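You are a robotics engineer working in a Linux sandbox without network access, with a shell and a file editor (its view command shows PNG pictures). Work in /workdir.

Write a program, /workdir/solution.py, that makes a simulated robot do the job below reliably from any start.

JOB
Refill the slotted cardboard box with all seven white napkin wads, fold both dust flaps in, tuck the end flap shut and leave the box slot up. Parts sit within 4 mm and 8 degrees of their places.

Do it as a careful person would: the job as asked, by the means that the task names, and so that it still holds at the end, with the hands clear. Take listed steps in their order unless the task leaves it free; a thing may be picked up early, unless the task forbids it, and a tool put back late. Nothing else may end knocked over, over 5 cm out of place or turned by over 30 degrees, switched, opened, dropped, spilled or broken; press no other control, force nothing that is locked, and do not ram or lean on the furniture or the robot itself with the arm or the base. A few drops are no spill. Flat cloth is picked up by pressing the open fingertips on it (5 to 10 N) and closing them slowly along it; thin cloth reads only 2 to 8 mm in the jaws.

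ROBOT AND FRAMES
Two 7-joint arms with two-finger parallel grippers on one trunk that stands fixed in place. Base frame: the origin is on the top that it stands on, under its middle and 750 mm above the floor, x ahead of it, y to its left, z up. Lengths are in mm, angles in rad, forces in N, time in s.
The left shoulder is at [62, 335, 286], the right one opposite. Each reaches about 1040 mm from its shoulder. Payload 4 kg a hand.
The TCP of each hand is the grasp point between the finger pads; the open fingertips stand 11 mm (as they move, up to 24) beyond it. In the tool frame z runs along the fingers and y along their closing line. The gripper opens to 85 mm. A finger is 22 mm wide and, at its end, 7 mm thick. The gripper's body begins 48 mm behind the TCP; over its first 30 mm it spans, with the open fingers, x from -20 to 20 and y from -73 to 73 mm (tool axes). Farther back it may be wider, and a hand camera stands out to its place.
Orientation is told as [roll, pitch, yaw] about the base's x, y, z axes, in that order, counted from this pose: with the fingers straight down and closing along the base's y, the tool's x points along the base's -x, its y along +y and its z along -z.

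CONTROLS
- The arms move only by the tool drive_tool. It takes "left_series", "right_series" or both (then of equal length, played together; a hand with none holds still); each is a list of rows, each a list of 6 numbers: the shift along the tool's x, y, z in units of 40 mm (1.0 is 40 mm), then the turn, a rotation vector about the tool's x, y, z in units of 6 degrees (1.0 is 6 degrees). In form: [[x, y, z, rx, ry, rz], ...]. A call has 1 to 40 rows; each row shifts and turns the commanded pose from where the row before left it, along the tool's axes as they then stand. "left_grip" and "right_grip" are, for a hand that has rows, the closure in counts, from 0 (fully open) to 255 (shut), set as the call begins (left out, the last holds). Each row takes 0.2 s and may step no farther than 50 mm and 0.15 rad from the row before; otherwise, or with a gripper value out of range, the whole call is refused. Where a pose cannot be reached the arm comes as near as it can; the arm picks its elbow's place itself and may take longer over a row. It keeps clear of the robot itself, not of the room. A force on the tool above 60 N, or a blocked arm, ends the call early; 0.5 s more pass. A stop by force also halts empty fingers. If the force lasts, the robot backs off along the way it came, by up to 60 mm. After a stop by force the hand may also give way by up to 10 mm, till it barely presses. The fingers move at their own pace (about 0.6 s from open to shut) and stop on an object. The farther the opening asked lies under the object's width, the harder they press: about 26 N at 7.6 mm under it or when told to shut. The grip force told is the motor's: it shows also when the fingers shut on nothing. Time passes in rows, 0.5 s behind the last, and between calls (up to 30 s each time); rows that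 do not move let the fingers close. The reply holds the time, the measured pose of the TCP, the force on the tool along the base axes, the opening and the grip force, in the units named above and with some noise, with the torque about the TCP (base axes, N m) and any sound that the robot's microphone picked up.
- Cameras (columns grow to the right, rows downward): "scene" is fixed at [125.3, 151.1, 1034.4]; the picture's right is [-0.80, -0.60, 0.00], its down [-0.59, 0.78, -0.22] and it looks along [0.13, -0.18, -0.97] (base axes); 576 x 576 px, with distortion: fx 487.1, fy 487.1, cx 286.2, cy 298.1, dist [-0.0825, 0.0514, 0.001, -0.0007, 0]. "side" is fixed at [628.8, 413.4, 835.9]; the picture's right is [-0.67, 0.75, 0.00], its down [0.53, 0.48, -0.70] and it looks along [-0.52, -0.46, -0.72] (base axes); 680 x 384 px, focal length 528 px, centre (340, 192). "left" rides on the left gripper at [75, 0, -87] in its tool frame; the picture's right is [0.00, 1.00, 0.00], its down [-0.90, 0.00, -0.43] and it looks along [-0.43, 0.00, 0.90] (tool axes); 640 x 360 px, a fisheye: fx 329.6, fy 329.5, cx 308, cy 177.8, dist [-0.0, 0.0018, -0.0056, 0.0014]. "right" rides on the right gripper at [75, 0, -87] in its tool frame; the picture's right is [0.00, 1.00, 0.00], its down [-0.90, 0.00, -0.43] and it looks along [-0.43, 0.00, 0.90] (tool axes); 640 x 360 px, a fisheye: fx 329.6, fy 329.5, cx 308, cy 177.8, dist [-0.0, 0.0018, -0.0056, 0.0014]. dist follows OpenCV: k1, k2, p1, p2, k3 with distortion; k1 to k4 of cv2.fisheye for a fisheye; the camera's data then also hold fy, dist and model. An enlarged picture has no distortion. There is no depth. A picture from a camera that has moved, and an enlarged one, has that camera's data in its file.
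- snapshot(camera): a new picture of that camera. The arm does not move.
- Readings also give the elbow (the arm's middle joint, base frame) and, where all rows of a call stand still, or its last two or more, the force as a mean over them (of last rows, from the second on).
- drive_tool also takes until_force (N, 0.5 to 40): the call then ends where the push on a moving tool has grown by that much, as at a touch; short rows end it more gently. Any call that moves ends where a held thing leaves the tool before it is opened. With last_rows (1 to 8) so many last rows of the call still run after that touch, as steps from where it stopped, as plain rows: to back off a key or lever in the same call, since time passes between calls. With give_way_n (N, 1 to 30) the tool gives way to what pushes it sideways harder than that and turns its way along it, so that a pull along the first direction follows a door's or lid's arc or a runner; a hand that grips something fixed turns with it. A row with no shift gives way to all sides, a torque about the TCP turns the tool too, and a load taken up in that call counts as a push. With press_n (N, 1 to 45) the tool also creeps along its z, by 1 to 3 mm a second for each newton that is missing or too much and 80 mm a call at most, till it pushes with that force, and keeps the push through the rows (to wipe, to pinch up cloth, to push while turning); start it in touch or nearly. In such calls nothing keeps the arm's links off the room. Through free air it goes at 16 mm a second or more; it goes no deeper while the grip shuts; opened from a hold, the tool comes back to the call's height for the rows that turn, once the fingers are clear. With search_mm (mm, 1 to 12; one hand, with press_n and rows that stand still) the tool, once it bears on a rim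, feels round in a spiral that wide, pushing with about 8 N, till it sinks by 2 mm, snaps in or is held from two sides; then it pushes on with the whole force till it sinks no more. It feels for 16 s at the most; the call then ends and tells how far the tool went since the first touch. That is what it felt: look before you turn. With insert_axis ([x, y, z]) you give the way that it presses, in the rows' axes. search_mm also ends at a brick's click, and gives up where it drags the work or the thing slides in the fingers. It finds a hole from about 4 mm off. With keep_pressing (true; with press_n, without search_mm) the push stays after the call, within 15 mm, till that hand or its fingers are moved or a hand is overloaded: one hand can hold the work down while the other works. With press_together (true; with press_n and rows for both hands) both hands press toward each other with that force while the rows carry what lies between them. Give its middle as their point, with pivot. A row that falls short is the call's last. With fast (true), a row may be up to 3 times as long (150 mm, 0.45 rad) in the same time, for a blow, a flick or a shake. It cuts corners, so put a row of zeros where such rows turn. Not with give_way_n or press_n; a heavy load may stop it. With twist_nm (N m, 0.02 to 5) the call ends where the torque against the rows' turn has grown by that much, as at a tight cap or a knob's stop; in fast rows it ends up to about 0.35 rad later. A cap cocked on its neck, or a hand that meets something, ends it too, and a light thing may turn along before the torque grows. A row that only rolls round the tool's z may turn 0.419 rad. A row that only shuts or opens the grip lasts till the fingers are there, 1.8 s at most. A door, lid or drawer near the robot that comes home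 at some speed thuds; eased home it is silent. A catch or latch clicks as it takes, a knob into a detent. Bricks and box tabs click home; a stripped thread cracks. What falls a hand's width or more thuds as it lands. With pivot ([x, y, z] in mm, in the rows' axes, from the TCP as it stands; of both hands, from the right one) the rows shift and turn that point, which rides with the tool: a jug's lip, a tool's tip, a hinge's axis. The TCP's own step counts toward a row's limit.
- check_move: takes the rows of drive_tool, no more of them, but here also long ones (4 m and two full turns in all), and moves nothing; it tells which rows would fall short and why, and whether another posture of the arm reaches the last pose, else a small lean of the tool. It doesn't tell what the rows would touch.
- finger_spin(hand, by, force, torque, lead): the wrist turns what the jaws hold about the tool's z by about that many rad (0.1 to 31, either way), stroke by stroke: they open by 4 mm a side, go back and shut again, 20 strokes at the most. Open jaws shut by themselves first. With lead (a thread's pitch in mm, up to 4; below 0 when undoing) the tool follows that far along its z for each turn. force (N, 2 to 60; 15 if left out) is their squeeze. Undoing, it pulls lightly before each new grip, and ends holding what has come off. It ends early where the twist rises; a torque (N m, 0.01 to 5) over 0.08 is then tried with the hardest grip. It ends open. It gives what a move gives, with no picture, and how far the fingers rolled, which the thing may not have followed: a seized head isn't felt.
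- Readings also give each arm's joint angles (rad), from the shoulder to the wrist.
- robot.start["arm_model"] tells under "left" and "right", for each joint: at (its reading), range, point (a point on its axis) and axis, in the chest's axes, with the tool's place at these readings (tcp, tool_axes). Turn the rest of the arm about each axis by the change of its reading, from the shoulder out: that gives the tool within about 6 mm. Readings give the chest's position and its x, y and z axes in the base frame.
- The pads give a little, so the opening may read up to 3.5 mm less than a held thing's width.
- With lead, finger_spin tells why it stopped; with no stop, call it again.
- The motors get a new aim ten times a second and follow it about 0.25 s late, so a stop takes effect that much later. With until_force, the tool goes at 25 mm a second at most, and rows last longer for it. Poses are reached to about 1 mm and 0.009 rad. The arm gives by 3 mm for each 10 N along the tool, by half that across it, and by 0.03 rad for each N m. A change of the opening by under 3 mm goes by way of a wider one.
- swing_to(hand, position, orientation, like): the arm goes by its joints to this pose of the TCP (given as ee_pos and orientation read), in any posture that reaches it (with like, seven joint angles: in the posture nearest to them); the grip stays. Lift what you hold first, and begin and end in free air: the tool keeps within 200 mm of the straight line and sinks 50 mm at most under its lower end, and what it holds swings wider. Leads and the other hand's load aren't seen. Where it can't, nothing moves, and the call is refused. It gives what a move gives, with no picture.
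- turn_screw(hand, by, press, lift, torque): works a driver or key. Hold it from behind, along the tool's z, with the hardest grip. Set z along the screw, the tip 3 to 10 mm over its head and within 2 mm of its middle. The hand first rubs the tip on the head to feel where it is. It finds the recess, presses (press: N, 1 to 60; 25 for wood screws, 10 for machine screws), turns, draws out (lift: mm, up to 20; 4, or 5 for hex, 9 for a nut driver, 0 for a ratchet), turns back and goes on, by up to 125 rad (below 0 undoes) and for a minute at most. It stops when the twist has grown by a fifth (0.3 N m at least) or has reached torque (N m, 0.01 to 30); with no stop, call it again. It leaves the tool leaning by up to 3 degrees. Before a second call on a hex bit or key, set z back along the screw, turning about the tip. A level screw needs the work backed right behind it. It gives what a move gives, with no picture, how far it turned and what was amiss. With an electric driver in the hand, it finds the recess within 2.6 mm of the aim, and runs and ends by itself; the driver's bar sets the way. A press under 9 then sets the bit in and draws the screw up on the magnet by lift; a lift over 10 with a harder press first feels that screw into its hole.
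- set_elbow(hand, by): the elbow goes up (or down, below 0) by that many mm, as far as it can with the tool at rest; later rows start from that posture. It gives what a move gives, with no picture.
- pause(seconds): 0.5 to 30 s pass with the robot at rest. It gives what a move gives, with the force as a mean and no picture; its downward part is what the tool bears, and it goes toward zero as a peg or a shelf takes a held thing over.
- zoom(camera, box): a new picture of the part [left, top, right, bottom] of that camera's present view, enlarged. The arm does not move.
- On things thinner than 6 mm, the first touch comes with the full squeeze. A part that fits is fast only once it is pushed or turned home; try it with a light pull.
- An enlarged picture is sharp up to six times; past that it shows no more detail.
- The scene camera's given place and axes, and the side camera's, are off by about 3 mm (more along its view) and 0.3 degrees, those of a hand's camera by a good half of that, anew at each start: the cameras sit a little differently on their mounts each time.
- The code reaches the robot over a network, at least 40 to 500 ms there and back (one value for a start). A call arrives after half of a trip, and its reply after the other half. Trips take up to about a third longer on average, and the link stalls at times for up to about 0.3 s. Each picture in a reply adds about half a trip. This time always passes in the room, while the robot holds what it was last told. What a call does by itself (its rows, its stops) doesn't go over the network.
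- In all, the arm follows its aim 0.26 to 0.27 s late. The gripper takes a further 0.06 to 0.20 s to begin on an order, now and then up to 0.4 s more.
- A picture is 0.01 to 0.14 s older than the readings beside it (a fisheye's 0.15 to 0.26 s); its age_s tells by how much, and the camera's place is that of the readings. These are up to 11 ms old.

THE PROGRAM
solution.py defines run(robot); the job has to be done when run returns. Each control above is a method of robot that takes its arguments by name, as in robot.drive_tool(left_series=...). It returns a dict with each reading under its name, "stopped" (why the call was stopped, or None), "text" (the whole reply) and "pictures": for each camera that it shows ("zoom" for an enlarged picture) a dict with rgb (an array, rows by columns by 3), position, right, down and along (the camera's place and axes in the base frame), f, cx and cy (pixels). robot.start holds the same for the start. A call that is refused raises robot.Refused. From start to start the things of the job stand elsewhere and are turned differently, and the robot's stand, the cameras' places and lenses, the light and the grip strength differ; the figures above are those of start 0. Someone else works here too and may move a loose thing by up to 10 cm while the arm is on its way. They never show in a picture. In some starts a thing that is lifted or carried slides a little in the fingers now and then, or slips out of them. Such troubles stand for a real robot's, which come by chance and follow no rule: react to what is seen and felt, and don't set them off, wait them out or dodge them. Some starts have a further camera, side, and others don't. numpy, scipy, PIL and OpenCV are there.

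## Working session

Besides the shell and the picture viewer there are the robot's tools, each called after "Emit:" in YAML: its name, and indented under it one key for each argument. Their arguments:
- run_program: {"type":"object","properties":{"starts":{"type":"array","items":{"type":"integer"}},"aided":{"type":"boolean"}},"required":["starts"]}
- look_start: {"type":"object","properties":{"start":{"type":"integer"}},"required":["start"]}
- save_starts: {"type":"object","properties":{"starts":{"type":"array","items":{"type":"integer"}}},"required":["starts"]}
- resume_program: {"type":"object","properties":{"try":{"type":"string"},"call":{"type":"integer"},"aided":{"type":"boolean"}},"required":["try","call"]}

Start 0 reads:
time_s: 0.0
left_ee_pos: [584.4, 55.6, 270.9]
left_orientation: [0.0, -0.002, 0.002]
left_ft_force: [-0.6, 0.7, -0.5]
left_torque: [-0.02, 0.01, -0.04]
left_finger_gap: 85.2
left_grasp_force: 0.0
left_joint angles: [0.344, 0.747, -0.335, 0.908, 0.227, 1.517, 2.532]
left_elbow: [327.9, 238.2, 594.1]
right_ee_pos: [465.2, -281.1, 288.2]
right_orientation: [0.0, 0.0, 0.0]
right_ft_force: [0.2, 0.5, 0.3]
right_torque: [0.02, -0.01, -0.01]
right_finger_gap: 85.1
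right_grasp_force: 0.1
right_joint angles: [-0.691, 0.574, -1.318, 1.59, 0.562, 1.417, 2.466]
right_elbow: [224.1, -482.1, 642.4]
chest position: [0.1, 0.1, 285.5]
chest axes: [[1.0, 0.0004, 0.0], [-0.0004, 1.0, 0.0], [0.0, 0.0, 1.0]]
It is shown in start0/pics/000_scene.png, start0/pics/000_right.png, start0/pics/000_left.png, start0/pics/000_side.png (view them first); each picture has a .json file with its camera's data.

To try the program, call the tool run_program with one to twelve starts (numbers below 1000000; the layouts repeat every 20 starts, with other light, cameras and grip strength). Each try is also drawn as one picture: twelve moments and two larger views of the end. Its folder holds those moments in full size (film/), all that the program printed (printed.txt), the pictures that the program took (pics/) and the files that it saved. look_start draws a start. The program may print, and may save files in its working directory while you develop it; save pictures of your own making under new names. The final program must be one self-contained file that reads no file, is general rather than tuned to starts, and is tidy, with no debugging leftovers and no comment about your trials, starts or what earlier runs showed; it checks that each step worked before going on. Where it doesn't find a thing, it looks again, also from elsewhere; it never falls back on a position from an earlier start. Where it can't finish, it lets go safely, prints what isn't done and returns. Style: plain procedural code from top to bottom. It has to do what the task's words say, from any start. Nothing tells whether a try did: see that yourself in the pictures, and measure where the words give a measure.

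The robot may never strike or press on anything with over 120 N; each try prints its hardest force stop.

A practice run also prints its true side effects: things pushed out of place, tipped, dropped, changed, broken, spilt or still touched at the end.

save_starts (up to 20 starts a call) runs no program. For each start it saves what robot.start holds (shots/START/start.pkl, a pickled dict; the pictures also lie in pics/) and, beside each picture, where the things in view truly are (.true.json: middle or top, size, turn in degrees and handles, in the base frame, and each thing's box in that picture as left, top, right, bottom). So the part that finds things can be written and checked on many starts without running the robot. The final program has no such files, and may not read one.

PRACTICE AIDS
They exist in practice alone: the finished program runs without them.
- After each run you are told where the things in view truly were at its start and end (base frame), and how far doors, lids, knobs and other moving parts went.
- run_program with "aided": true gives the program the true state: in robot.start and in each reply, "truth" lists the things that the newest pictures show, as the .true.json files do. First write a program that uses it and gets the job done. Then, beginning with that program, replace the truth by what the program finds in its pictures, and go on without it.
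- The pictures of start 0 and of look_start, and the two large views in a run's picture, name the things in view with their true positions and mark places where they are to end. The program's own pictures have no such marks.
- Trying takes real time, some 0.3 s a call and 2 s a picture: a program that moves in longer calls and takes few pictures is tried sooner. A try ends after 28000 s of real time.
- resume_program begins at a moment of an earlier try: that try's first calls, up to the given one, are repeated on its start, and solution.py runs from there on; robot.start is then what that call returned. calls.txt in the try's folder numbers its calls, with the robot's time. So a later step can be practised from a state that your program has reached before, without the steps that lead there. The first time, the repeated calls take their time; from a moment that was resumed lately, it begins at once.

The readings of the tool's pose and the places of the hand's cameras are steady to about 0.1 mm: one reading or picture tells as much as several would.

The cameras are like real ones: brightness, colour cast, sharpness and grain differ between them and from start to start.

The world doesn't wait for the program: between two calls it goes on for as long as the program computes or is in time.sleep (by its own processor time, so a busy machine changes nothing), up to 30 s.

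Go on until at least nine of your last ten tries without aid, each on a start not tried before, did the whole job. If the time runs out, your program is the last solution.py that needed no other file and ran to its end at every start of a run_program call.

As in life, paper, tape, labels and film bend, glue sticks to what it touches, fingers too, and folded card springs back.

```bash
cd /workdir; ls -laR . | head -50; cat start0/pics/*.json; nproc; python3 -c "import cv2, numpy, scipy; print(cv2.__version__, numpy.__version__, scipy.__version__)"
```

```text
.:
total 16
drwxr-xr-x  4 agent agent 4096 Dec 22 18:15 .
drwxr-xr-x 22 root  root  4096 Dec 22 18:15 ..
drwxr-xr-x  2 agent agent 4096 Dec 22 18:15 pics
drwxr-xr-x  3 agent agent 4096 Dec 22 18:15 start0

./pics:
total 8
drwxr-xr-x 2 agent agent 4096 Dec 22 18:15 .
drwxr-xr-x 4 agent agent 4096 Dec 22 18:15 ..

./start0:
total 12
drwxr-xr-x 3 agent agent 4096 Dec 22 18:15 .
drwxr-xr-x 4 agent agent 4096 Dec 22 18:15 ..
drwxr-xr-x 2 agent agent 4096 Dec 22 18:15 pics

./start0/pics:
total 1528
drwxr-xr-x 2 agent agent   4096 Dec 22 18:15 .
drwxr-xr-x 3 agent agent   4096 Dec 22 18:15 ..
-rw-r--r-- 1 agent agent    263 Jan  1  1970 000_left.json
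-rw-r--r-- 1 agent agent 300469 Jan  1  1970 000_left.png
-rw-r--r-- 1 agent agent    268 Jan  1  1970 000_right.json
-rw-r--r-- 1 agent agent 304915 Jan  1  1970 000_right.png
-rw-r--r-- 1 agent agent    275 Jan  1  1970 000_scene.json
-rw-r--r-- 1 agent agent 494379 Jan  1  1970 000_scene.png
-rw-r--r-- 1 agent agent    194 Jan  1  1970 000_side.json
-rw-r--r-- 1 agent agent 430894 Jan  1  1970 000_side.png
{"position": [508.9, 55.8, 358.4], "right": [-0.002, 1.0, 0.0019], "down": [0.9024, 0.001, 0.4309], "along": [0.4309, 0.0026, -0.9024], "f": 329.6, "cx": 308.0, "cy": 177.8, "fy": 329.5, "dist": [-0.0, 0.0018, -0.0056, 0.0014], "model": "fisheye", "age_s": 0.238}{"position": [390.4, -280.8, 375.8], "right": [-0.0007, 1.0, 0.0016], "down": [0.9026, -0.0001, 0.4305], "along": [0.4305, 0.0017, -0.9026], "f": 329.6, "cx": 308.0, "cy": 177.8, "fy": 329.5, "dist": [-0.0, 0.0018, -0.0056, 0.0014], "model": "fisheye", "age_s": 0.241}{"position": [125.3, 151.1, 1034.4], "right": [-0.7981, -0.6025, 0.0], "down": [-0.5873, 0.7779, -0.2234], "along": [0.1346, -0.1783, -0.9747], "f": 487.1, "cx": 286.2, "cy": 298.1, "fy": 487.1, "dist": [-0.0825, 0.0514, 0.001, -0.0007, 0], "model": "radial", "age_s": 0.078}{"position": [628.8, 413.4, 835.9], "right": [-0.6653, 0.7466, 0.0], "down": [0.5347, 0.4764, -0.698], "along": [-0.5211, -0.4643, -0.7161], "f": 527.5, "cx": 340.0, "cy": 192.0, "age_s": 0.105}2
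4.12.0 2.3.5 1.16.1
```

View /workdir/start0/pics/000_scene.png

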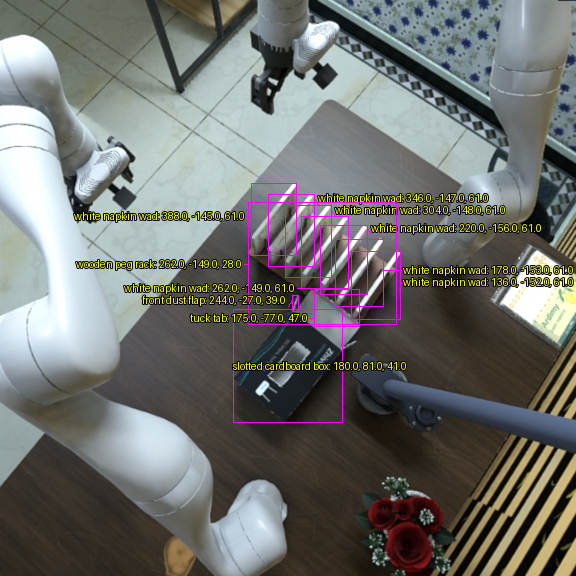

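View /workdir/start0/pics/000_right.png

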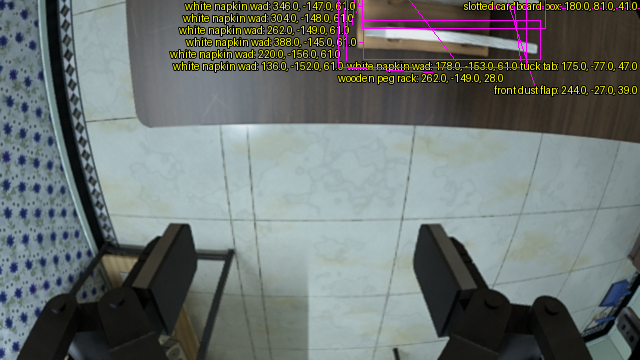

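View /workdir/start0/pics/000_left.png

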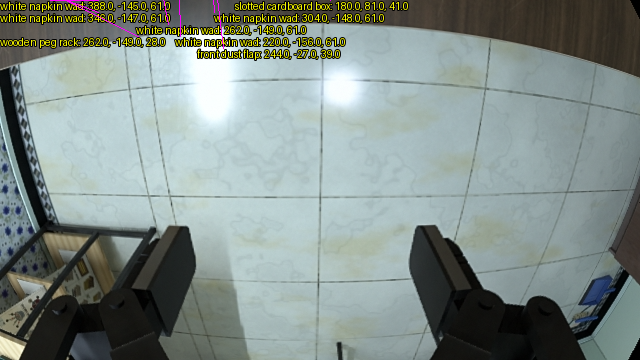

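View /workdir/start0/pics/000_side.png

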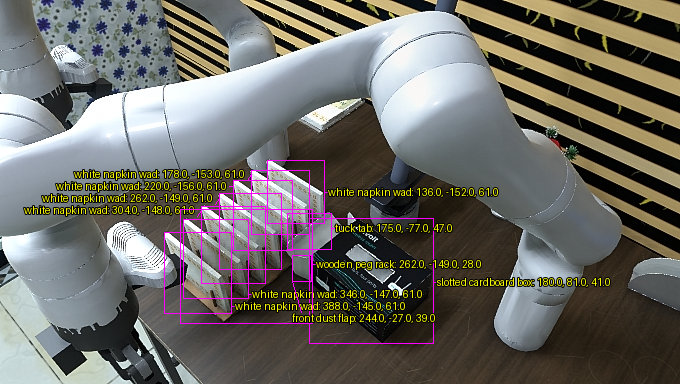

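Emit:
save_starts:
  starts: [0,1,2,3,4,5,6,7,8,9,10,11,12,13,14,15,16,17,18,19]

```text
shots/0: start.pkl, pics/000_scene.true.json, pics/000_right.true.json, pics/000_left.true.json, pics/000_side.true.json
shots/1: start.pkl, pics/000_scene.true.json, pics/000_right.true.json, pics/000_left.true.json, pics/000_side.true.json
shots/2: start.pkl, pics/000_scene.true.json, pics/000_right.true.json, pics/000_left.true.json, pics/000_side.true.json
shots/3: start.pkl, pics/000_scene.true.json, pics/000_right.true.json, pics/000_left.true.json, pics/000_side.true.json
shots/4: start.pkl, pics/000_scene.true.json, pics/000_right.true.json, pics/000_left.true.json, pics/000_side.true.json
shots/5: start.pkl, pics/000_scene.true.json, pics/000_right.true.json, pics/000_left.true.json, pics/000_side.true.json
shots/6: start.pkl, pics/000_scene.true.json, pics/000_right.true.json, pics/000_left.true.json, pics/000_side.true.json
shots/7: start.pkl, pics/000_scene.true.json, pics/000_right.true.json, pics/000_left.true.json, pics/000_side.true.json
shots/8: start.pkl, pics/000_scene.true.json, pics/000_right.true.json, pics/000_left.true.json, pics/000_side.true.json
shots/9: start.pkl, pics/000_scene.true.json, pics/000_right.true.json, pics/000_left.true.json, pics/000_side.true.json
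shots/10: start.pkl, pics/000_scene.true.json, pics/000_right.true.json, pics/000_left.true.json, pics/000_side.true.json
shots/11: start.pkl, pics/000_scene.true.json, pics/000_right.true.json, pics/000_left.true.json, pics/000_side.true.json
shots/12: start.pkl, pics/000_scene.true.json, pics/000_right.true.json, pics/000_left.true.json, pics/000_side.true.json
shots/13: start.pkl, pics/000_scene.true.json, pics/000_right.true.json, pics/000_left.true.json, pics/000_side.true.json
shots/14: start.pkl, pics/000_scene.true.json, pics/000_right.true.json, pics/000_left.true.json, pics/000_side.true.json
shots/15: start.pkl, pics/000_scene.true.json, pics/000_right.true.json, pics/000_left.true.json, pics/000_side.true.json
shots/16: start.pkl, pics/000_scene.true.json, pics/000_right.true.json, pics/000_left.true.json, pics/000_side.true.json
shots/17: start.pkl, pics/000_scene.true.json, pics/000_right.true.json, pics/000_left.true.json, pics/000_side.true.json
shots/18: start.pkl, pics/000_scene.true.json, pics/000_right.true.json, pics/000_left.true.json, pics/000_side.true.json
shots/19: start.pkl, pics/000_scene.true.json, pics/000_right.true.json, pics/000_left.true.json, pics/000_side.true.json
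```

```bash
cd /workdir; ls shots/0 shots/0/pics; cat shots/0/pics/000_scene.true.json; echo; python3 -c "
import pickle
d=pickle.load(open('shots/0/start.pkl','rb'))
for k,v in d.items():
    if k=='pictures':
        for c,p in v.items(): print(c,{a:(b.shape if hasattr(b,'shape') and a=='rgb' else b) for a,b in p.items()})
    else: print(k,':',v)
"
```

```text
shots/0:
pics
start.pkl

shots/0/pics:
000_left.json
000_left.png
000_left.true.json
000_right.json
000_right.png
000_right.true.json
000_scene.json
000_scene.png
000_scene.true.json
000_side.json
000_side.png
000_side.true.json
{"time_s": 0.0, "things": [{"name": "slotted cardboard box", "centre": [180.0, 81.0, 41.0], "size": [178.0, 128.0, 82.0], "yaw": 88.0, "tilt": 0, "foot_top_z": [0.0, 82.0], "box": [233, 309, 342, 422]}, {"name": "white napkin wad", "centre": [388.0, -145.0, 61.0], "size": [148.0, 106.0, 8.0], "yaw": 92.0, "tilt": 90, "foot_top_z": [8.0, 114.0], "box": [251, 183, 296, 255]}, {"name": "white napkin wad", "centre": [346.0, -147.0, 61.0], "size": [148.0, 106.0, 8.0], "yaw": 92.0, "tilt": 90, "foot_top_z": [8.0, 114.0], "box": [268, 194, 314, 266]}, {"name": "white napkin wad", "centre": [304.0, -148.0, 61.0], "size": [148.0, 106.0, 8.0], "yaw": 92.0, "tilt": 90, "foot_top_z": [8.0, 114.0], "box": [285, 205, 331, 277]}, {"name": "white napkin wad", "centre": [262.0, -149.0, 61.0], "size": [148.0, 106.0, 8.0], "yaw": 92.0, "tilt": 90, "foot_top_z": [8.0, 114.0], "box": [301, 216, 348, 288]}, {"name": "white napkin wad", "centre": [220.0, -156.0, 61.0], "size": [148.0, 106.0, 8.0], "yaw": 91.0, "tilt": 90, "foot_top_z": [8.0, 114.0], "box": [320, 225, 367, 294]}, {"name": "white napkin wad", "centre": [178.0, -153.0, 61.0], "size": [148.0, 106.0, 8.0], "yaw": 92.0, "tilt": 90, "foot_top_z": [8.0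, 114.0], "box": [335, 239, 383, 306]}, {"name": "white napkin wad", "centre": [136.0, -152.0, 61.0], "size": [148.0, 106.0, 8.0], "yaw": 92.0, "tilt": 90, "foot_top_z": [8.0, 114.0], "box": [351, 251, 400, 319]}, {"name": "wooden peg rack", "centre": [262.0, -149.0, 28.0], "size": [162.0, 290.0, 56.0], "yaw": 92.0, "tilt": 0, "foot_top_z": [0.0, 56.0], "box": [248, 202, 396, 324]}, {"name": "front dust flap", "centre": [244.0, -27.0, 39.0], "handles": [[249.0, -42.0, 41.0]], "moves": "turns", "axis": [0.0, 0.0, 1.0], "pivot": [239.0, -10.0, 41.0], "now": 111.6, "shut_open": [0.0, 120.0], "box": [292, 295, 298, 311]}, {"name": "tuck tab", "centre": [175.0, -77.0, 47.0], "moves": "turns", "axis": [1.0, -0.03, 0.0], "pivot": [175.0, -75.0, 40.0], "now": 41.9, "shut_open": [0.0, 80.0], "box": [314, 289, 359, 326]}]}
stopped : None
text : time_s: 0.0
left_ee_pos: [584.4, 55.6, 270.9]
left_orientation: [0.0, -0.002, 0.002]
left_ft_force: [-0.6, 0.7, -0.5]
left_torque: [-0.02, 0.01, -0.04]
left_finger_gap: 85.2
left_grasp_force: 0.0
left_joint angles: [0.344, 0.747, -0.335, 0.908, 0.227, 1.517, 2.532]
left_elbow: [327.9, 238.2, 594.1]
right_ee_pos: [465.2, -281.1, 288.2]
right_orientation: [0.0, 0.0, 0.0]
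right_ft_force: [0.2, 0.5, 0.3]
right_torque: [0.02, -0.01, -0.01]
right_finger_gap: 85.1
right_grasp_force: 0.1
right_joint angles: [-0.691, 0.574, -1.318, 1.59, 0.562, 1.417, 2.466]
right_elbow: [224.1, -482.1, 642.4]
chest position: [0.1, 0.1, 285.5]
chest axes: [[1.0, 0.0004, 0.0], [-0.0004, 1.0, 0.0], [0.0, 0.0, 1.0]]
time_s : 0.0
left_ee_pos : [584.4, 55.6, 270.9]
left_orientation : [0.0, -0.002, 0.002]
left_ft_force : [-0.6, 0.7, -0.5]
left_torque : [-0.02, 0.01, -0.04]
left_finger_gap : 85.2
left_grasp_force : 0.0
left_joint angles : [0.344, 0.747, -0.335, 0.908, 0.227, 1.517, 2.532]
left_elbow : [327.9, 238.2, 594.1]
right_ee_pos : [465.2, -281.1, 288.2]
right_orientation : [0.0, 0.0, 0.0]
right_ft_force : [0.2, 0.5, 0.3]
right_torque : [0.02, -0.01, -0.01]
right_finger_gap : 85.1
right_grasp_force : 0.1
right_joint angles : [-0.691, 0.574, -1.318, 1.59, 0.562, 1.417, 2.466]
right_elbow : [224.1, -482.1, 642.4]
chest position : [0.1, 0.1, 285.5]
chest axes : [[1.0, 0.0004, 0.0], [-0.0004, 1.0, 0.0], [0.0, 0.0, 1.0]]
scene {'position': array([ 125.3,  151.1, 1034.4]), 'right': array([-0.7981, -0.6025,  0.    ]), 'down': array([-0.5873,  0.7779, -0.2234]), 'along': array([ 0.1346, -0.1783, -0.9747]), 'f': 487.1, 'cx': 286.2, 'cy': 298.1, 'fy': 487.1, 'dist': array([-0.0825,  0.0514,  0.001 , -0.0007,  0.    ]), 'model': 'radial', 'age_s': 0.078, 'rgb': (576, 576, 3)}
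right {'position': array([ 390.4, -280.8,  375.8]), 'right': array([-7.0e-04,  1.0e+00,  1.6e-03]), 'down': array([ 9.026e-01, -1.000e-04,  4.305e-01]), 'along': array([ 0.4305,  0.0017, -0.9026]), 'f': 329.6, 'cx': 308.0, 'cy': 177.8, 'fy': 329.5, 'dist': array([-0.    ,  0.0018, -0.0056,  0.0014]), 'model': 'fisheye', 'age_s': 0.241, 'rgb': (360, 640, 3)}
left {'position': array([508.9,  55.8, 358.4]), 'right': array([-0.002 ,  1.    ,  0.0019]), 'down': array([0.9024, 0.001 , 0.4309]), 'along': array([ 0.4309,  0.0026, -0.9024]), 'f': 329.6, 'cx': 308.0, 'cy': 177.8, 'fy': 329.5, 'dist': array([-0.    ,  0.0018, -0.0056,  0.0014]), 'model': 'fisheye', 'age_s': 0.238, 'rgb': (360, 640, 3)}
side {'position': array([628.8, 413.4, 835.9]), 'right': array([-0.6653,  0.7466,  0.    ]), 'down': array([ 0.5347,  0.4764, -0.698 ]), 'along': array([-0.5211, -0.4643, -0.7161]), 'f': 527.5, 'cx': 340.0, 'cy': 192.0, 'age_s': 0.105, 'rgb': (384, 680, 3)}
arm_model : {'left': {'at': [0.34383, 0.74735, -0.33563, 0.9067, 0.22724, 1.51687, 2.53317], 'range': [[-3.05433, 3.05433], [-2.19911, 2.19911], [-3.05433, 3.05433], [0.03491, 2.53073], [-3.05433, 3.05433], [-2.04204, 2.04204], [-3.05433, 3.05433]], 'point': [[60.0, 330.0, -128.3], [61.8, 335.1, 0.0], [198.6, 292.8, 154.3], [329.7, 239.5, 310.1], [497.2, 115.7, 300.4], [584.0, 55.2, 294.7], [584.1, 55.2, 127.3]], 'axis': [[0.0, 0.0, -1.0], [0.3372, 0.9414, 0.0], [0.6399, -0.2292, 0.7335], [0.5458, 0.8074, -0.2239], [0.8204, -0.5694, -0.0534], [0.5702, 0.8215, 0.0011], [0.0011, 0.0006, -1.0]], 'slides': [False, False, False, False, False, False, False], 'tcp': [584.3, 55.3, -14.8], 'tool_axes': [[-1.0, -0.0016, -0.0011], [-0.0016, 1.0, 0.0006], [0.0011, 0.0006, -1.0]]}, 'right': {'at': [-0.69132, 0.57439, -1.31703, 1.59017, 0.56147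, 1.41686, 2.46615], 'range': [[-3.05433, 3.05433], [-2.19911, 2.19911], [-3.05433, 3.05433], [0.03491, 2.53073], [-3.05433, 3.05433], [-2.04204, 2.04204], [-3.05433, 3.05433]], 'point': [[60.0, -330.0, -128.3], [56.6, -334.1, 0.0], [140.6, -411.9, 176.6], [225.7, -480.3, 356.6], [383.5, -347.0, 328.1], [465.1, -281.4, 312.0], [465.1, -281.2, 144.5]], 'axis': [[0.0, 0.0, 1.0], [0.6376, 0.7704, 0.0], [-0.4186, 0.3465, -0.8395], [-0.4659, 0.7115, 0.526], [-0.7713, -0.6179, 0.1527], [-0.6253, 0.7804, -0.0002], [-0.0006, -0.0003, 1.0]], 'slides': [False, False, False, False, False, False, False], 'tcp': [465.1, -281.1, 2.5], 'tool_axes': [[-1.0, 0.0, -0.0006], [0.0, 1.0, 0.0003], [0.0006, 0.0003, -1.0]]}}
```

```bash
cd /workdir; cat > summ.py <<'E'
import json,pickle,glob
for s in range(20):
    d=pickle.load(open(f'shots/{s}/start.pkl','rb'))
    th={}
    for c in ['scene','side','left','right']:
        try: t=json.load(open(f'shots/{s}/pics/000_{c}.true.json'))['things']
        except: continue
        for x in t: th[(x['name'],tuple(x['centre']))]=x
    print('---',s,list(d['pictures']),d['left_ee_pos'],d['right_ee_pos'],d['chest position'], d['pictures']['scene']['position'], d['pictures']['scene']['rgb'].shape)
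    for k,x in th.items():
        if 'wad' in x['name']: continue
        print('  ',{a:b for a,b in x.items() if a not in('box','moves')})
    w=[x for x in th.values() if 'wad' in x['name']]
    print('   wads',len(w),w[0]['size'],[(x['centre'],x['yaw'],x['tilt']) for x in w])
E
python3 summ.py
```

```text
--- 0 ['scene', 'right', 'left', 'side'] [584.4, 55.6, 270.9] [465.2, -281.1, 288.2] [0.1, 0.1, 285.5] [ 125.3  151.1 1034.4] (576, 576, 3)
   {'name': 'slotted cardboard box', 'centre': [180.0, 81.0, 41.0], 'size': [178.0, 128.0, 82.0], 'yaw': 88.0, 'tilt': 0, 'foot_top_z': [0.0, 82.0]}
   {'name': 'wooden peg rack', 'centre': [262.0, -149.0, 28.0], 'size': [162.0, 290.0, 56.0], 'yaw': 92.0, 'tilt': 0, 'foot_top_z': [0.0, 56.0]}
   {'name': 'front dust flap', 'centre': [244.0, -27.0, 39.0], 'handles': [[249.0, -42.0, 41.0]], 'axis': [0.0, 0.0, 1.0], 'pivot': [239.0, -10.0, 41.0], 'now': 111.6, 'shut_open': [0.0, 120.0]}
   {'name': 'tuck tab', 'centre': [175.0, -77.0, 47.0], 'axis': [1.0, -0.03, 0.0], 'pivot': [175.0, -75.0, 40.0], 'now': 41.9, 'shut_open': [0.0, 80.0]}
   wads 7 [148.0, 106.0, 8.0] [([388.0, -145.0, 61.0], 92.0, 90), ([346.0, -147.0, 61.0], 92.0, 90), ([304.0, -148.0, 61.0], 92.0, 90), ([262.0, -149.0, 61.0], 92.0, 90), ([220.0, -156.0, 61.0], 91.0, 90), ([178.0, -153.0, 61.0], 92.0, 90), ([136.0, -152.0, 61.0], 92.0, 90)]
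--- 1 ['scene', 'right', 'left', 'side'] [459.7, -7.6, 381.2] [467.3, -505.8, 336.2] [0.1, 0.1, 285.5] [ 185.   -63.8 1115.1] (576, 576, 3)
   {'name': 'slotted cardboard box', 'centre': [180.0, 80.0, 41.0], 'size': [178.0, 128.0, 82.0], 'yaw': 88.0, 'tilt': 0, 'foot_top_z': [0.0, 82.0]}
   {'name': 'front dust flap', 'centre': [243.0, -28.0, 39.0], 'handles': [[249.0, -43.0, 41.0]], 'axis': [0.0, 0.0, 1.0], 'pivot': [238.0, -10.0, 41.0], 'now': 111.0, 'shut_open': [0.0, 120.0]}
   {'name': 'wooden peg rack', 'centre': [279.0, -277.0, 28.0], 'size': [162.0, 290.0, 56.0], 'yaw': 77.0, 'tilt': 0, 'foot_top_z': [0.0, 56.0]}
   {'name': 'tuck tab', 'centre': [174.0, -79.0, 46.0], 'axis': [1.0, -0.04, 0.0], 'pivot': [174.0, -76.0, 39.0], 'now': 45.0, 'shut_open': [0.0, 80.0]}
   wads 7 [148.0, 106.0, 8.0] [([402.0, -305.0, 61.0], 77.0, 90), ([361.0, -296.0, 61.0], 77.0, 90), ([320.0, -286.0, 61.0], 77.0, 90), ([279.0, -277.0, 61.0], 77.0, 90), ([238.0, -267.0, 61.0], 77.0, 90), ([197.0, -257.0, 61.0], 77.0, 90), ([156.0, -248.0, 61.0], 77.0, 90)]
--- 2 ['scene', 'right', 'left', 'side'] [459.9, -2.0, 381.1] [540.4, -487.8, 274.9] [-0.0, -0.2, 285.8] [ -69.8 -233.2 1066.1] (576, 576, 3)
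   {'name': 'slotted cardboard box', 'centre': [180.0, 80.0, 41.0], 'size': [178.0, 128.0, 82.0], 'yaw': 88.0, 'tilt': 0, 'foot_top_z': [0.0, 82.0]}
   {'name': 'front dust flap', 'centre': [243.0, -28.0, 39.0], 'handles': [[249.0, -43.0, 41.0]], 'axis': [0.0, 0.0, 1.0], 'pivot': [238.0, -10.0, 41.0], 'now': 111.0, 'shut_open': [0.0, 120.0]}
   {'name': 'tuck tab', 'centre': [174.0, -78.0, 46.0], 'axis': [1.0, -0.04, 0.0], 'pivot': [174.0, -76.0, 39.0], 'now': 45.0, 'shut_open': [0.0, 80.0]}
   wads 7 [148.0, 106.0, 8.0] [([394.0, -223.0, 61.0], 86.0, 90), ([352.0, -220.0, 61.0], 86.0, 90), ([310.0, -217.0, 61.0], 86.0, 90), ([268.0, -214.0, 61.0], 86.0, 90), ([226.0, -211.0, 61.0], 86.0, 90), ([185.0, -208.0, 61.0], 86.0, 90), ([143.0, -205.0, 61.0], 86.0, 90)]
--- 3 ['scene', 'right', 'left', 'side'] [369.3, 71.6, 358.6] [390.5, -243.2, 370.4] [0.2, -0.0, 285.7] [ 462.9 -144.4  959.3] (576, 576, 3)
   {'name': 'slotted cardboard box', 'centre': [230.0, 80.0, 41.0], 'size': [178.0, 128.0, 82.0], 'yaw': 88.0, 'tilt': 0, 'foot_top_z': [0.0, 82.0]}
   {'name': 'front dust flap', 'centre': [293.0, -28.0, 39.0], 'handles': [[299.0, -43.0, 41.0]], 'axis': [0.0, 0.0, 1.0], 'pivot': [288.0, -10.0, 41.0], 'now': 111.0, 'shut_open': [0.0, 120.0]}
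   {'name': 'wooden peg rack', 'centre': [329.0, -177.0, 28.0], 'size': [162.0, 290.0, 56.0], 'yaw': 87.0, 'tilt': 0, 'foot_top_z': [0.0, 56.0]}
   {'name': 'tuck tab', 'centre': [224.0, -79.0, 46.0], 'axis': [1.0, -0.04, 0.0], 'pivot': [224.0, -76.0, 39.0], 'now': 45.0, 'shut_open': [0.0, 80.0]}
   {'name': 'box end flap', 'centre': [225.0, -44.0, 20.0], 'handles': [[224.0, -76.0, 38.0]], 'axis': [1.0, -0.04, 0.0], 'pivot': [227.0, -9.0, 2.0], 'now': 61.4, 'shut_open': [0.0, 90.0]}
   {'name': 'rear dust flap', 'centre': [159.0, -23.0, 39.0], 'handles': [[153.0, -37.0, 41.0]], 'axis': [0.0, 0.0, -1.0], 'pivot': [165.0, -6.0, 41.0], 'now': 111.1, 'shut_open': [0.0, 120.0]}
   wads 7 [148.0, 106.0, 8.0] [([455.0, -184.0, 61.0], 87.0, 90), ([413.0, -181.0, 61.0], 87.0, 90), ([371.0, -179.0, 61.0], 87.0, 90), ([329.0, -177.0, 61.0], 87.0, 90), ([287.0, -175.0, 61.0], 87.0, 90), ([245.0, -173.0, 61.0], 87.0, 90), ([204.0, -170.0, 61.0], 87.0, 90)]
--- 4 ['scene', 'right', 'left', 'side'] [457.5, 45.9, 365.3] [446.9, -457.2, 297.9] [-0.0, -0.0, 285.8] [ 381.    -2.7 1064.3] (576, 576, 3)
   {'name': 'slotted cardboard box', 'centre': [180.0, 80.0, 41.0], 'size': [178.0, 128.0, 82.0], 'yaw': 88.0, 'tilt': 0, 'foot_top_z': [0.0, 82.0]}
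   {'name': 'front dust flap', 'centre': [243.0, -28.0, 39.0], 'handles': [[249.0, -43.0, 41.0]], 'axis': [0.0, 0.0, 1.0], 'pivot': [238.0, -10.0, 41.0], 'now': 111.0, 'shut_open': [0.0, 120.0]}
   {'name': 'wooden peg rack', 'centre': [273.0, -202.0, 28.0], 'size': [162.0, 290.0, 56.0], 'yaw': 89.0, 'tilt': 0, 'foot_top_z': [0.0, 56.0]}
   {'name': 'tuck tab', 'centre': [174.0, -78.0, 46.0], 'axis': [1.0, -0.04, 0.0], 'pivot': [174.0, -76.0, 39.0], 'now': 45.0, 'shut_open': [0.0, 80.0]}
   wads 7 [148.0, 106.0, 8.0] [([399.0, -204.0, 61.0], 89.0, 90), ([357.0, -203.0, 61.0], 89.0, 90), ([315.0, -203.0, 61.0], 89.0, 90), ([273.0, -202.0, 61.0], 89.0, 90), ([231.0, -201.0, 61.0], 89.0, 90), ([189.0, -201.0, 61.0], 89.0, 90), ([147.0, -200.0, 61.0], 89.0, 90)]
--- 5 ['scene', 'right', 'left', 'side'] [459.1, -24.2, 380.6] [411.9, -507.9, 362.7] [-0.0, -0.1, 286.0] [  -3.9 -101.5 1087.8] (576, 576, 3)
   {'name': 'slotted cardboard box', 'centre': [180.0, 80.0, 41.0], 'size': [178.0, 128.0, 82.0], 'yaw': 88.0, 'tilt': 0, 'foot_top_z': [0.0, 82.0]}
   {'name': 'front dust flap', 'centre': [243.0, -28.0, 39.0], 'handles': [[249.0, -43.0, 41.0]], 'axis': [0.0, 0.0, 1.0], 'pivot': [238.0, -10.0, 41.0], 'now': 111.0, 'shut_open': [0.0, 120.0]}
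   {'name': 'tuck tab', 'centre': [174.0, -79.0, 46.0], 'axis': [1.0, -0.04, 0.0], 'pivot': [174.0, -76.0, 39.0], 'now': 45.0, 'shut_open': [0.0, 80.0]}
   wads 7 [148.0, 106.0, 8.0] [([416.0, -255.0, 61.0], 89.0, 90), ([374.0, -255.0, 61.0], 89.0, 90), ([332.0, -255.0, 61.0], 89.0, 90), ([290.0, -254.0, 61.0], 89.0, 90), ([248.0, -254.0, 61.0], 89.0, 90), ([206.0, -253.0, 61.0], 89.0, 90), ([164.0, -253.0, 61.0], 89.0, 90)]
--- 6 ['scene', 'right', 'left', 'side'] [454.4, -70.6, 380.8] [425.9, -438.6, 288.4] [0.1, 0.0, 285.6] [  79.2   46.  1021.2] (576, 576, 3)
   {'name': 'slotted cardboard box', 'centre': [230.0, 30.0, 41.0], 'size': [178.0, 128.0, 82.0], 'yaw': 88.0, 'tilt': 0, 'foot_top_z': [0.0, 82.0]}
   {'name': 'wooden peg rack', 'centre': [311.0, -280.0, 28.0], 'size': [162.0, 290.0, 56.0], 'yaw': 85.0, 'tilt': 0, 'foot_top_z': [0.0, 56.0]}
   {'name': 'front dust flap', 'centre': [294.0, -78.0, 39.0], 'handles': [[299.0, -93.0, 41.0]], 'axis': [0.0, 0.0, 1.0], 'pivot': [288.0, -60.0, 41.0], 'now': 111.0, 'shut_open': [0.0, 120.0]}
   {'name': 'tuck tab', 'centre': [224.0, -128.0, 46.0], 'axis': [1.0, -0.04, 0.0], 'pivot': [224.0, -126.0, 39.0], 'now': 45.0, 'shut_open': [0.0, 80.0]}
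   {'name': 'box end flap', 'centre': [226.0, -94.0, 20.0], 'handles': [[224.0, -126.0, 38.0]], 'axis': [1.0, -0.04, 0.0], 'pivot': [227.0, -59.0, 2.0], 'now': 61.4, 'shut_open': [0.0, 90.0]}
   wads 7 [148.0, 106.0, 8.0] [([437.0, -290.0, 61.0], 85.0, 90), ([395.0, -287.0, 61.0], 85.0, 90), ([353.0, -283.0, 61.0], 85.0, 90), ([311.0, -280.0, 61.0], 85.0, 90), ([269.0, -276.0, 61.0], 85.0, 90), ([227.0, -272.0, 61.0], 85.0, 90), ([185.0, -269.0, 61.0], 85.0, 90)]
--- 7 ['scene', 'right', 'left', 'side'] [454.1, 72.4, 364.6] [397.5, -371.1, 353.1] [0.0, -0.1, 285.8] [-103.8 -135.   971. ] (576, 576, 3)
   {'name': 'slotted cardboard box', 'centre': [230.0, 80.0, 41.0], 'size': [178.0, 128.0, 82.0], 'yaw': 88.0, 'tilt': 0, 'foot_top_z': [0.0, 82.0]}
   {'name': 'front dust flap', 'centre': [293.0, -28.0, 39.0], 'handles': [[299.0, -43.0, 41.0]], 'axis': [0.0, 0.0, 1.0], 'pivot': [288.0, -10.0, 41.0], 'now': 111.0, 'shut_open': [0.0, 120.0]}
   {'name': 'wooden peg rack', 'centre': [332.0, -193.0, 28.0], 'size': [162.0, 290.0, 56.0], 'yaw': 97.0, 'tilt': 0, 'foot_top_z': [0.0, 56.0]}
   {'name': 'tuck tab', 'centre': [224.0, -78.0, 46.0], 'axis': [1.0, -0.04, 0.0], 'pivot': [224.0, -76.0, 39.0], 'now': 45.0, 'shut_open': [0.0, 80.0]}
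   {'name': 'box end flap', 'centre': [226.0, -44.0, 20.0], 'handles': [[224.0, -76.0, 38.0]], 'axis': [1.0, -0.04, 0.0], 'pivot': [227.0, -9.0, 2.0], 'now': 61.4, 'shut_open': [0.0, 90.0]}
   {'name': 'rear dust flap', 'centre': [159.0, -23.0, 39.0], 'handles': [[153.0, -37.0, 41.0]], 'axis': [0.0, 0.0, -1.0], 'pivot': [165.0, -6.0, 41.0], 'now': 111.1, 'shut_open': [0.0, 120.0]}
   wads 7 [148.0, 106.0, 8.0] [([457.0, -179.0, 61.0], 97.0, 90), ([416.0, -184.0, 61.0], 97.0, 90), ([374.0, -189.0, 61.0], 97.0, 90), ([332.0, -193.0, 61.0], 97.0, 90), ([291.0, -198.0, 61.0], 97.0, 90), ([249.0, -203.0, 61.0], 97.0, 90), ([207.0, -208.0, 61.0], 97.0, 90)]
--- 8 ['scene', 'right', 'left', 'side'] [456.5, 54.9, 376.7] [415.1, -351.0, 335.3] [0.1, -0.0, 285.9] [ -48.6 -294.6  982. ] (576, 576, 3)
   {'name': 'slotted cardboard box', 'centre': [180.0, 80.0, 41.0], 'size': [178.0, 128.0, 82.0], 'yaw': 88.0, 'tilt': 0, 'foot_top_z': [0.0, 82.0]}
   {'name': 'wooden peg rack', 'centre': [277.0, -219.0, 28.0], 'size': [162.0, 290.0, 56.0], 'yaw': 80.0, 'tilt': 0, 'foot_top_z': [0.0, 56.0]}
   {'name': 'front dust flap', 'centre': [243.0, -28.0, 39.0], 'handles': [[249.0, -43.0, 41.0]], 'axis': [0.0, 0.0, 1.0], 'pivot': [238.0, -10.0, 41.0], 'now': 111.0, 'shut_open': [0.0, 120.0]}
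   wads 7 [148.0, 106.0, 8.0] [([401.0, -240.0, 61.0], 80.0, 90), ([360.0, -233.0, 61.0], 80.0, 90), ([318.0, -226.0, 61.0], 80.0, 90), ([277.0, -219.0, 61.0], 80.0, 90), ([236.0, -212.0, 61.0], 80.0, 90), ([194.0, -205.0, 61.0], 80.0, 90), ([153.0, -198.0, 61.0], 80.0, 90)]
--- 9 ['scene', 'right', 'left', 'side'] [453.3, -77.5, 374.5] [405.5, -614.4, 320.0] [-0.2, 0.3, 285.7] [ 199.3 -389.6 1108. ] (576, 576, 3)
   {'name': 'slotted cardboard box', 'centre': [230.0, 30.0, 41.0], 'size': [178.0, 128.0, 82.0], 'yaw': 88.0, 'tilt': 0, 'foot_top_z': [0.0, 82.0]}
   {'name': 'front dust flap', 'centre': [294.0, -78.0, 39.0], 'handles': [[299.0, -93.0, 41.0]], 'axis': [0.0, 0.0, 1.0], 'pivot': [288.0, -60.0, 41.0], 'now': 111.0, 'shut_open': [0.0, 120.0]}
   {'name': 'tuck tab', 'centre': [224.0, -128.0, 46.0], 'axis': [1.0, -0.04, 0.0], 'pivot': [224.0, -126.0, 39.0], 'now': 45.0, 'shut_open': [0.0, 80.0]}
   {'name': 'box end flap', 'centre': [226.0, -94.0, 20.0], 'handles': [[224.0, -126.0, 38.0]], 'axis': [1.0, -0.04, 0.0], 'pivot': [227.0, -59.0, 2.0], 'now': 61.4, 'shut_open': [0.0, 90.0]}
   {'name': 'wooden peg rack', 'centre': [300.0, -270.0, 28.0], 'size': [162.0, 290.0, 56.0], 'yaw': 66.0, 'tilt': 0, 'foot_top_z': [0.0, 56.0]}
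   {'name': 'rear dust flap', 'centre': [159.0, -73.0, 39.0], 'handles': [[153.0, -87.0, 41.0]], 'axis': [0.0, 0.0, -1.0], 'pivot': [165.0, -56.0, 41.0], 'now': 111.1, 'shut_open': [0.0, 120.0]}
   wads 7 [148.0, 106.0, 8.0] [([416.0, -321.0, 61.0], 66.0, 90), ([377.0, -304.0, 61.0], 66.0, 90), ([339.0, -287.0, 61.0], 66.0, 90), ([300.0, -270.0, 61.0], 66.0, 90), ([262.0, -253.0, 61.0], 66.0, 90), ([224.0, -236.0, 61.0], 66.0, 90), ([185.0, -219.0, 61.0], 66.0, 90)]
--- 10 ['scene', 'right', 'left', 'side'] [543.0, 24.4, 306.0] [380.3, -482.2, 359.3] [-0.1, 0.1, 285.8] [ -77.6 -141.  1067.7] (576, 576, 3)
   {'name': 'slotted cardboard box', 'centre': [180.0, 80.0, 41.0], 'size': [178.0, 128.0, 82.0], 'yaw': 88.0, 'tilt': 0, 'foot_top_z': [0.0, 82.0]}
   {'name': 'front dust flap', 'centre': [243.0, -28.0, 39.0], 'handles': [[249.0, -43.0, 41.0]], 'axis': [0.0, 0.0, 1.0], 'pivot': [238.0, -10.0, 41.0], 'now': 111.0, 'shut_open': [0.0, 120.0]}
   {'name': 'wooden peg rack', 'centre': [277.0, -252.0, 28.0], 'size': [162.0, 290.0, 56.0], 'yaw': 78.0, 'tilt': 0, 'foot_top_z': [0.0, 56.0]}
   wads 7 [148.0, 106.0, 8.0] [([400.0, -278.0, 61.0], 78.0, 90), ([359.0, -269.0, 61.0], 78.0, 90), ([318.0, -261.0, 61.0], 78.0, 90), ([277.0, -252.0, 61.0], 78.0, 90), ([236.0, -244.0, 61.0], 78.0, 90), ([195.0, -235.0, 61.0], 78.0, 90), ([154.0, -227.0, 61.0], 78.0, 90)]
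--- 11 ['scene', 'right', 'left', 'side'] [538.4, 73.6, 318.9] [504.6, -438.2, 339.7] [0.1, 0.0, 285.9] [ -48.7  -39.8 1051.2] (576, 576, 3)
   {'name': 'slotted cardboard box', 'centre': [180.0, 81.0, 41.0], 'size': [178.0, 128.0, 82.0], 'yaw': 88.0, 'tilt': 0, 'foot_top_z': [0.0, 82.0]}
   {'name': 'front dust flap', 'centre': [244.0, -27.0, 39.0], 'handles': [[249.0, -42.0, 41.0]], 'axis': [0.0, 0.0, 1.0], 'pivot': [238.0, -10.0, 41.0], 'now': 111.5, 'shut_open': [0.0, 120.0]}
   wads 7 [148.0, 106.0, 8.0] [([397.0, -166.0, 61.0], 87.0, 90), ([355.0, -164.0, 61.0], 87.0, 90), ([313.0, -161.0, 61.0], 87.0, 90), ([271.0, -159.0, 61.0], 87.0, 90), ([229.0, -156.0, 61.0], 87.0, 90), ([187.0, -154.0, 61.0], 87.0, 90), ([145.0, -153.0, 61.0], 87.0, 90)]
--- 12 ['scene', 'right', 'left', 'side'] [543.3, 16.9, 303.6] [439.5, -447.1, 296.7] [-0.0, 0.0, 285.9] [ 459.4 -167.9 1064.4] (576, 576, 3)
   {'name': 'slotted cardboard box', 'centre': [230.0, 30.0, 41.0], 'size': [178.0, 128.0, 82.0], 'yaw': 88.0, 'tilt': 0, 'foot_top_z': [0.0, 82.0]}
   {'name': 'wooden peg rack', 'centre': [324.0, -269.0, 28.0], 'size': [162.0, 290.0, 56.0], 'yaw': 108.0, 'tilt': 0, 'foot_top_z': [0.0, 56.0]}
   {'name': 'front dust flap', 'centre': [294.0, -78.0, 39.0], 'handles': [[299.0, -93.0, 41.0]], 'axis': [0.0, 0.0, 1.0], 'pivot': [288.0, -60.0, 41.0], 'now': 111.0, 'shut_open': [0.0, 120.0]}
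   {'name': 'tuck tab', 'centre': [224.0, -128.0, 46.0], 'axis': [1.0, -0.04, 0.0], 'pivot': [224.0, -126.0, 39.0], 'now': 45.0, 'shut_open': [0.0, 80.0]}
   {'name': 'box end flap', 'centre': [226.0, -94.0, 20.0], 'handles': [[224.0, -126.0, 38.0]], 'axis': [1.0, -0.04, 0.0], 'pivot': [227.0, -59.0, 2.0], 'now': 61.4, 'shut_open': [0.0, 90.0]}
   wads 7 [148.0, 106.0, 8.0] [([444.0, -230.0, 61.0], 108.0, 90), ([404.0, -243.0, 61.0], 108.0, 90), ([364.0, -256.0, 61.0], 108.0, 90), ([324.0, -269.0, 61.0], 108.0, 90), ([284.0, -282.0, 61.0], 108.0, 90), ([244.0, -295.0, 61.0], 108.0, 90), ([204.0, -307.0, 61.0], 108.0, 90)]
--- 13 ['scene', 'right', 'left', 'side'] [453.1, 76.9, 376.5] [438.6, -396.1, 294.9] [-0.1, -0.0, 285.8] [ 537.5 -179.9  990.9] (576, 576, 3)
   {'name': 'slotted cardboard box', 'centre': [180.0, 80.0, 41.0], 'size': [178.0, 128.0, 82.0], 'yaw': 88.0, 'tilt': 0, 'foot_top_z': [0.0, 82.0]}
   {'name': 'wooden peg rack', 'centre': [264.0, -164.0, 28.0], 'size': [162.0, 290.0, 56.0], 'yaw': 88.0, 'tilt': 0, 'foot_top_z': [0.0, 56.0]}
   {'name': 'front dust flap', 'centre': [243.0, -28.0, 39.0], 'handles': [[249.0, -43.0, 41.0]], 'axis': [0.0, 0.0, 1.0], 'pivot': [238.0, -10.0, 41.0], 'now': 111.0, 'shut_open': [0.0, 120.0]}
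   wads 7 [148.0, 106.0, 8.0] [([390.0, -168.0, 61.0], 88.0, 90), ([348.0, -167.0, 61.0], 88.0, 90), ([306.0, -166.0, 61.0], 88.0, 90), ([264.0, -164.0, 61.0], 88.0, 90), ([222.0, -163.0, 61.0], 88.0, 90), ([181.0, -161.0, 61.0], 88.0, 90), ([139.0, -160.0, 61.0], 88.0, 90)]
--- 14 ['scene', 'right', 'left', 'side'] [459.8, -10.4, 381.0] [430.9, -616.7, 279.3] [0.0, -0.1, 285.7] [   3.7 -156.5 1094.2] (576, 576, 3)
   {'name': 'slotted cardboard box', 'centre': [230.0, 30.0, 41.0], 'size': [178.0, 128.0, 82.0], 'yaw': 88.0, 'tilt': 0, 'foot_top_z': [0.0, 82.0]}
   {'name': 'front dust flap', 'centre': [293.0, -78.0, 39.0], 'handles': [[299.0, -93.0, 41.0]], 'axis': [0.0, 0.0, 1.0], 'pivot': [288.0, -60.0, 41.0], 'now': 111.0, 'shut_open': [0.0, 120.0]}
   {'name': 'tuck tab', 'centre': [224.0, -129.0, 46.0], 'axis': [1.0, -0.04, 0.0], 'pivot': [224.0, -126.0, 39.0], 'now': 45.0, 'shut_open': [0.0, 80.0]}
   {'name': 'box end flap', 'centre': [225.0, -94.0, 20.0], 'handles': [[224.0, -126.0, 38.0]], 'axis': [1.0, -0.04, 0.0], 'pivot': [227.0, -59.0, 2.0], 'now': 61.4, 'shut_open': [0.0, 90.0]}
   wads 7 [148.0, 106.0, 8.0] [([439.0, -238.0, 61.0], 101.0, 90), ([398.0, -246.0, 61.0], 101.0, 90), ([357.0, -254.0, 61.0], 101.0, 90), ([315.0, -261.0, 61.0], 101.0, 90), ([274.0, -269.0, 61.0], 101.0, 90), ([233.0, -277.0, 61.0], 101.0, 90), ([191.0, -285.0, 61.0], 101.0, 90)]
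--- 15 ['scene', 'right', 'left', 'side'] [458.8, -29.5, 373.1] [394.8, -373.7, 341.4] [0.2, 0.1, 285.9] [ 365.   -65.1 1050.5] (576, 576, 3)
   {'name': 'slotted cardboard box', 'centre': [180.0, 80.0, 41.0], 'size': [178.0, 128.0, 82.0], 'yaw': 88.0, 'tilt': 0, 'foot_top_z': [0.0, 82.0]}
   {'name': 'wooden peg rack', 'centre': [282.0, -254.0, 28.0], 'size': [162.0, 290.0, 56.0], 'yaw': 70.0, 'tilt': 0, 'foot_top_z': [0.0, 56.0]}
   {'name': 'front dust flap', 'centre': [243.0, -28.0, 39.0], 'handles': [[249.0, -43.0, 41.0]], 'axis': [0.0, 0.0, 1.0], 'pivot': [238.0, -10.0, 41.0], 'now': 111.0, 'shut_open': [0.0, 120.0]}
   {'name': 'tuck tab', 'centre': [174.0, -78.0, 46.0], 'axis': [1.0, -0.04, 0.0], 'pivot': [174.0, -76.0, 39.0], 'now': 45.0, 'shut_open': [0.0, 80.0]}
   wads 7 [148.0, 106.0, 8.0] [([400.0, -298.0, 61.0], 70.0, 90), ([361.0, -283.0, 61.0], 70.0, 90), ([322.0, -269.0, 61.0], 70.0, 90), ([282.0, -254.0, 61.0], 70.0, 90), ([243.0, -240.0, 61.0], 70.0, 90), ([203.0, -225.0, 61.0], 70.0, 90), ([164.0, -211.0, 61.0], 70.0, 90)]
--- 16 ['scene', 'right', 'left', 'side'] [459.3, -18.6, 364.7] [479.6, -413.9, 301.5] [0.3, -0.1, 285.8] [ 223.8  -19.7 1080. ] (576, 576, 3)
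   {'name': 'slotted cardboard box', 'centre': [180.0, 80.0, 41.0], 'size': [178.0, 128.0, 82.0], 'yaw': 88.0, 'tilt': 0, 'foot_top_z': [0.0, 82.0]}
   {'name': 'front dust flap', 'centre': [243.0, -28.0, 39.0], 'handles': [[249.0, -43.0, 41.0]], 'axis': [0.0, 0.0, 1.0], 'pivot': [238.0, -10.0, 41.0], 'now': 111.0, 'shut_open': [0.0, 120.0]}
   {'name': 'wooden peg rack', 'centre': [285.0, -237.0, 28.0], 'size': [162.0, 290.0, 56.0], 'yaw': 75.0, 'tilt': 0, 'foot_top_z': [0.0, 56.0]}
   {'name': 'tuck tab', 'centre': [174.0, -78.0, 46.0], 'axis': [1.0, -0.04, 0.0], 'pivot': [174.0, -76.0, 39.0], 'now': 45.0, 'shut_open': [0.0, 80.0]}
   {'name': 'box end flap', 'centre': [176.0, -44.0, 20.0], 'handles': [[174.0, -76.0, 38.0]], 'axis': [1.0, -0.04, 0.0], 'pivot': [177.0, -9.0, 2.0], 'now': 61.4, 'shut_open': [0.0, 90.0]}
   wads 7 [148.0, 106.0, 8.0] [([406.0, -270.0, 61.0], 75.0, 90), ([366.0, -259.0, 61.0], 75.0, 90), ([325.0, -248.0, 61.0], 75.0, 90), ([285.0, -237.0, 61.0], 75.0, 90), ([244.0, -226.0, 61.0], 75.0, 90), ([204.0, -215.0, 61.0], 75.0, 90), ([163.0, -204.0, 61.0], 75.0, 90)]
--- 17 ['scene', 'right', 'left', 'side'] [542.9, 22.7, 279.4] [416.5, -349.6, 336.3] [-0.0, -0.1, 285.8] [ 135.7   17.2 1068.9] (576, 576, 3)
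   {'name': 'slotted cardboard box', 'centre': [180.0, 80.0, 41.0], 'size': [178.0, 128.0, 82.0], 'yaw': 88.0, 'tilt': 0, 'foot_top_z': [0.0, 82.0]}
   {'name': 'wooden peg rack', 'centre': [284.0, -222.0, 28.0], 'size': [162.0, 290.0, 56.0], 'yaw': 74.0, 'tilt': 0, 'foot_top_z': [0.0, 56.0]}
   {'name': 'front dust flap', 'centre': [243.0, -28.0, 39.0], 'handles': [[249.0, -43.0, 41.0]], 'axis': [0.0, 0.0, 1.0], 'pivot': [238.0, -10.0, 41.0], 'now': 111.0, 'shut_open': [0.0, 120.0]}
   {'name': 'tuck tab', 'centre': [174.0, -78.0, 46.0], 'axis': [1.0, -0.04, 0.0], 'pivot': [174.0, -76.0, 39.0], 'now': 45.0, 'shut_open': [0.0, 80.0]}
   wads 7 [148.0, 106.0, 8.0] [([405.0, -258.0, 61.0], 74.0, 90), ([365.0, -246.0, 61.0], 74.0, 90), ([324.0, -234.0, 61.0], 74.0, 90), ([284.0, -222.0, 61.0], 74.0, 90), ([244.0, -210.0, 61.0], 74.0, 90), ([203.0, -198.0, 61.0], 74.0, 90), ([163.0, -187.0, 61.0], 74.0, 90)]
--- 18 ['scene', 'right', 'left', 'side'] [543.3, 8.1, 309.4] [433.8, -453.0, 372.1] [0.0, -0.1, 285.9] [ 132.1  184.6 1050.7] (576, 576, 3)
   {'name': 'slotted cardboard box', 'centre': [180.0, 80.0, 41.0], 'size': [178.0, 128.0, 82.0], 'yaw': 88.0, 'tilt': 0, 'foot_top_z': [0.0, 82.0]}
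   {'name': 'front dust flap', 'centre': [243.0, -28.0, 39.0], 'handles': [[249.0, -43.0, 41.0]], 'axis': [0.0, 0.0, 1.0], 'pivot': [238.0, -10.0, 41.0], 'now': 111.0, 'shut_open': [0.0, 120.0]}
   wads 7 [148.0, 106.0, 8.0] [([396.0, -211.0, 61.0], 81.0, 90), ([354.0, -204.0, 61.0], 81.0, 90), ([313.0, -198.0, 61.0], 81.0, 90), ([271.0, -191.0, 61.0], 81.0, 90), ([230.0, -185.0, 61.0], 81.0, 90), ([188.0, -179.0, 61.0], 81.0, 90), ([147.0, -172.0, 61.0], 81.0, 90)]
--- 19 ['scene', 'right', 'left', 'side'] [543.4, -6.8, 316.9] [442.0, -568.9, 351.6] [-0.1, -0.0, 285.7] [ 537.1 -206.7 1094.1] (576, 576, 3)
   {'name': 'slotted cardboard box', 'centre': [230.0, 30.0, 41.0], 'size': [178.0, 128.0, 82.0], 'yaw': 88.0, 'tilt': 0, 'foot_top_z': [0.0, 82.0]}
   {'name': 'front dust flap', 'centre': [294.0, -78.0, 39.0], 'handles': [[299.0, -93.0, 41.0]], 'axis': [0.0, 0.0, 1.0], 'pivot': [288.0, -60.0, 41.0], 'now': 111.0, 'shut_open': [0.0, 120.0]}
   {'name': 'tuck tab', 'centre': [224.0, -128.0, 46.0], 'axis': [1.0, -0.04, 0.0], 'pivot': [224.0, -126.0, 39.0], 'now': 45.0, 'shut_open': [0.0, 80.0]}
   {'name': 'box end flap', 'centre': [226.0, -94.0, 20.0], 'handles': [[224.0, -126.0, 38.0]], 'axis': [1.0, -0.04, 0.0], 'pivot': [227.0, -59.0, 2.0], 'now': 61.4, 'shut_open': [0.0, 90.0]}
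   wads 7 [148.0, 106.0, 8.0] [([435.0, -319.0, 61.0], 70.0, 90), ([395.0, -304.0, 61.0], 70.0, 90), ([356.0, -290.0, 61.0], 70.0, 90), ([316.0, -275.0, 61.0], 70.0, 90), ([277.0, -261.0, 61.0], 70.0, 90), ([237.0, -247.0, 61.0], 70.0, 90), ([198.0, -232.0, 61.0], 70.0, 90)]
```

```bash
cd /workdir; mkdir -p v; python3 -c "
from PIL import Image
for k in range(2):
    im=Image.new('RGB',(576*4,576*3))
    for i in range(10):
        a=Image.open(f'shots/{k*10+i}/pics/000_scene.png').convert('RGB'); im.paste(a.resize((576,576)),(576*(i%4),576*(i//4)))
    im.save(f'v/scenes{k}.png')
"
```

```text
(no output)
```

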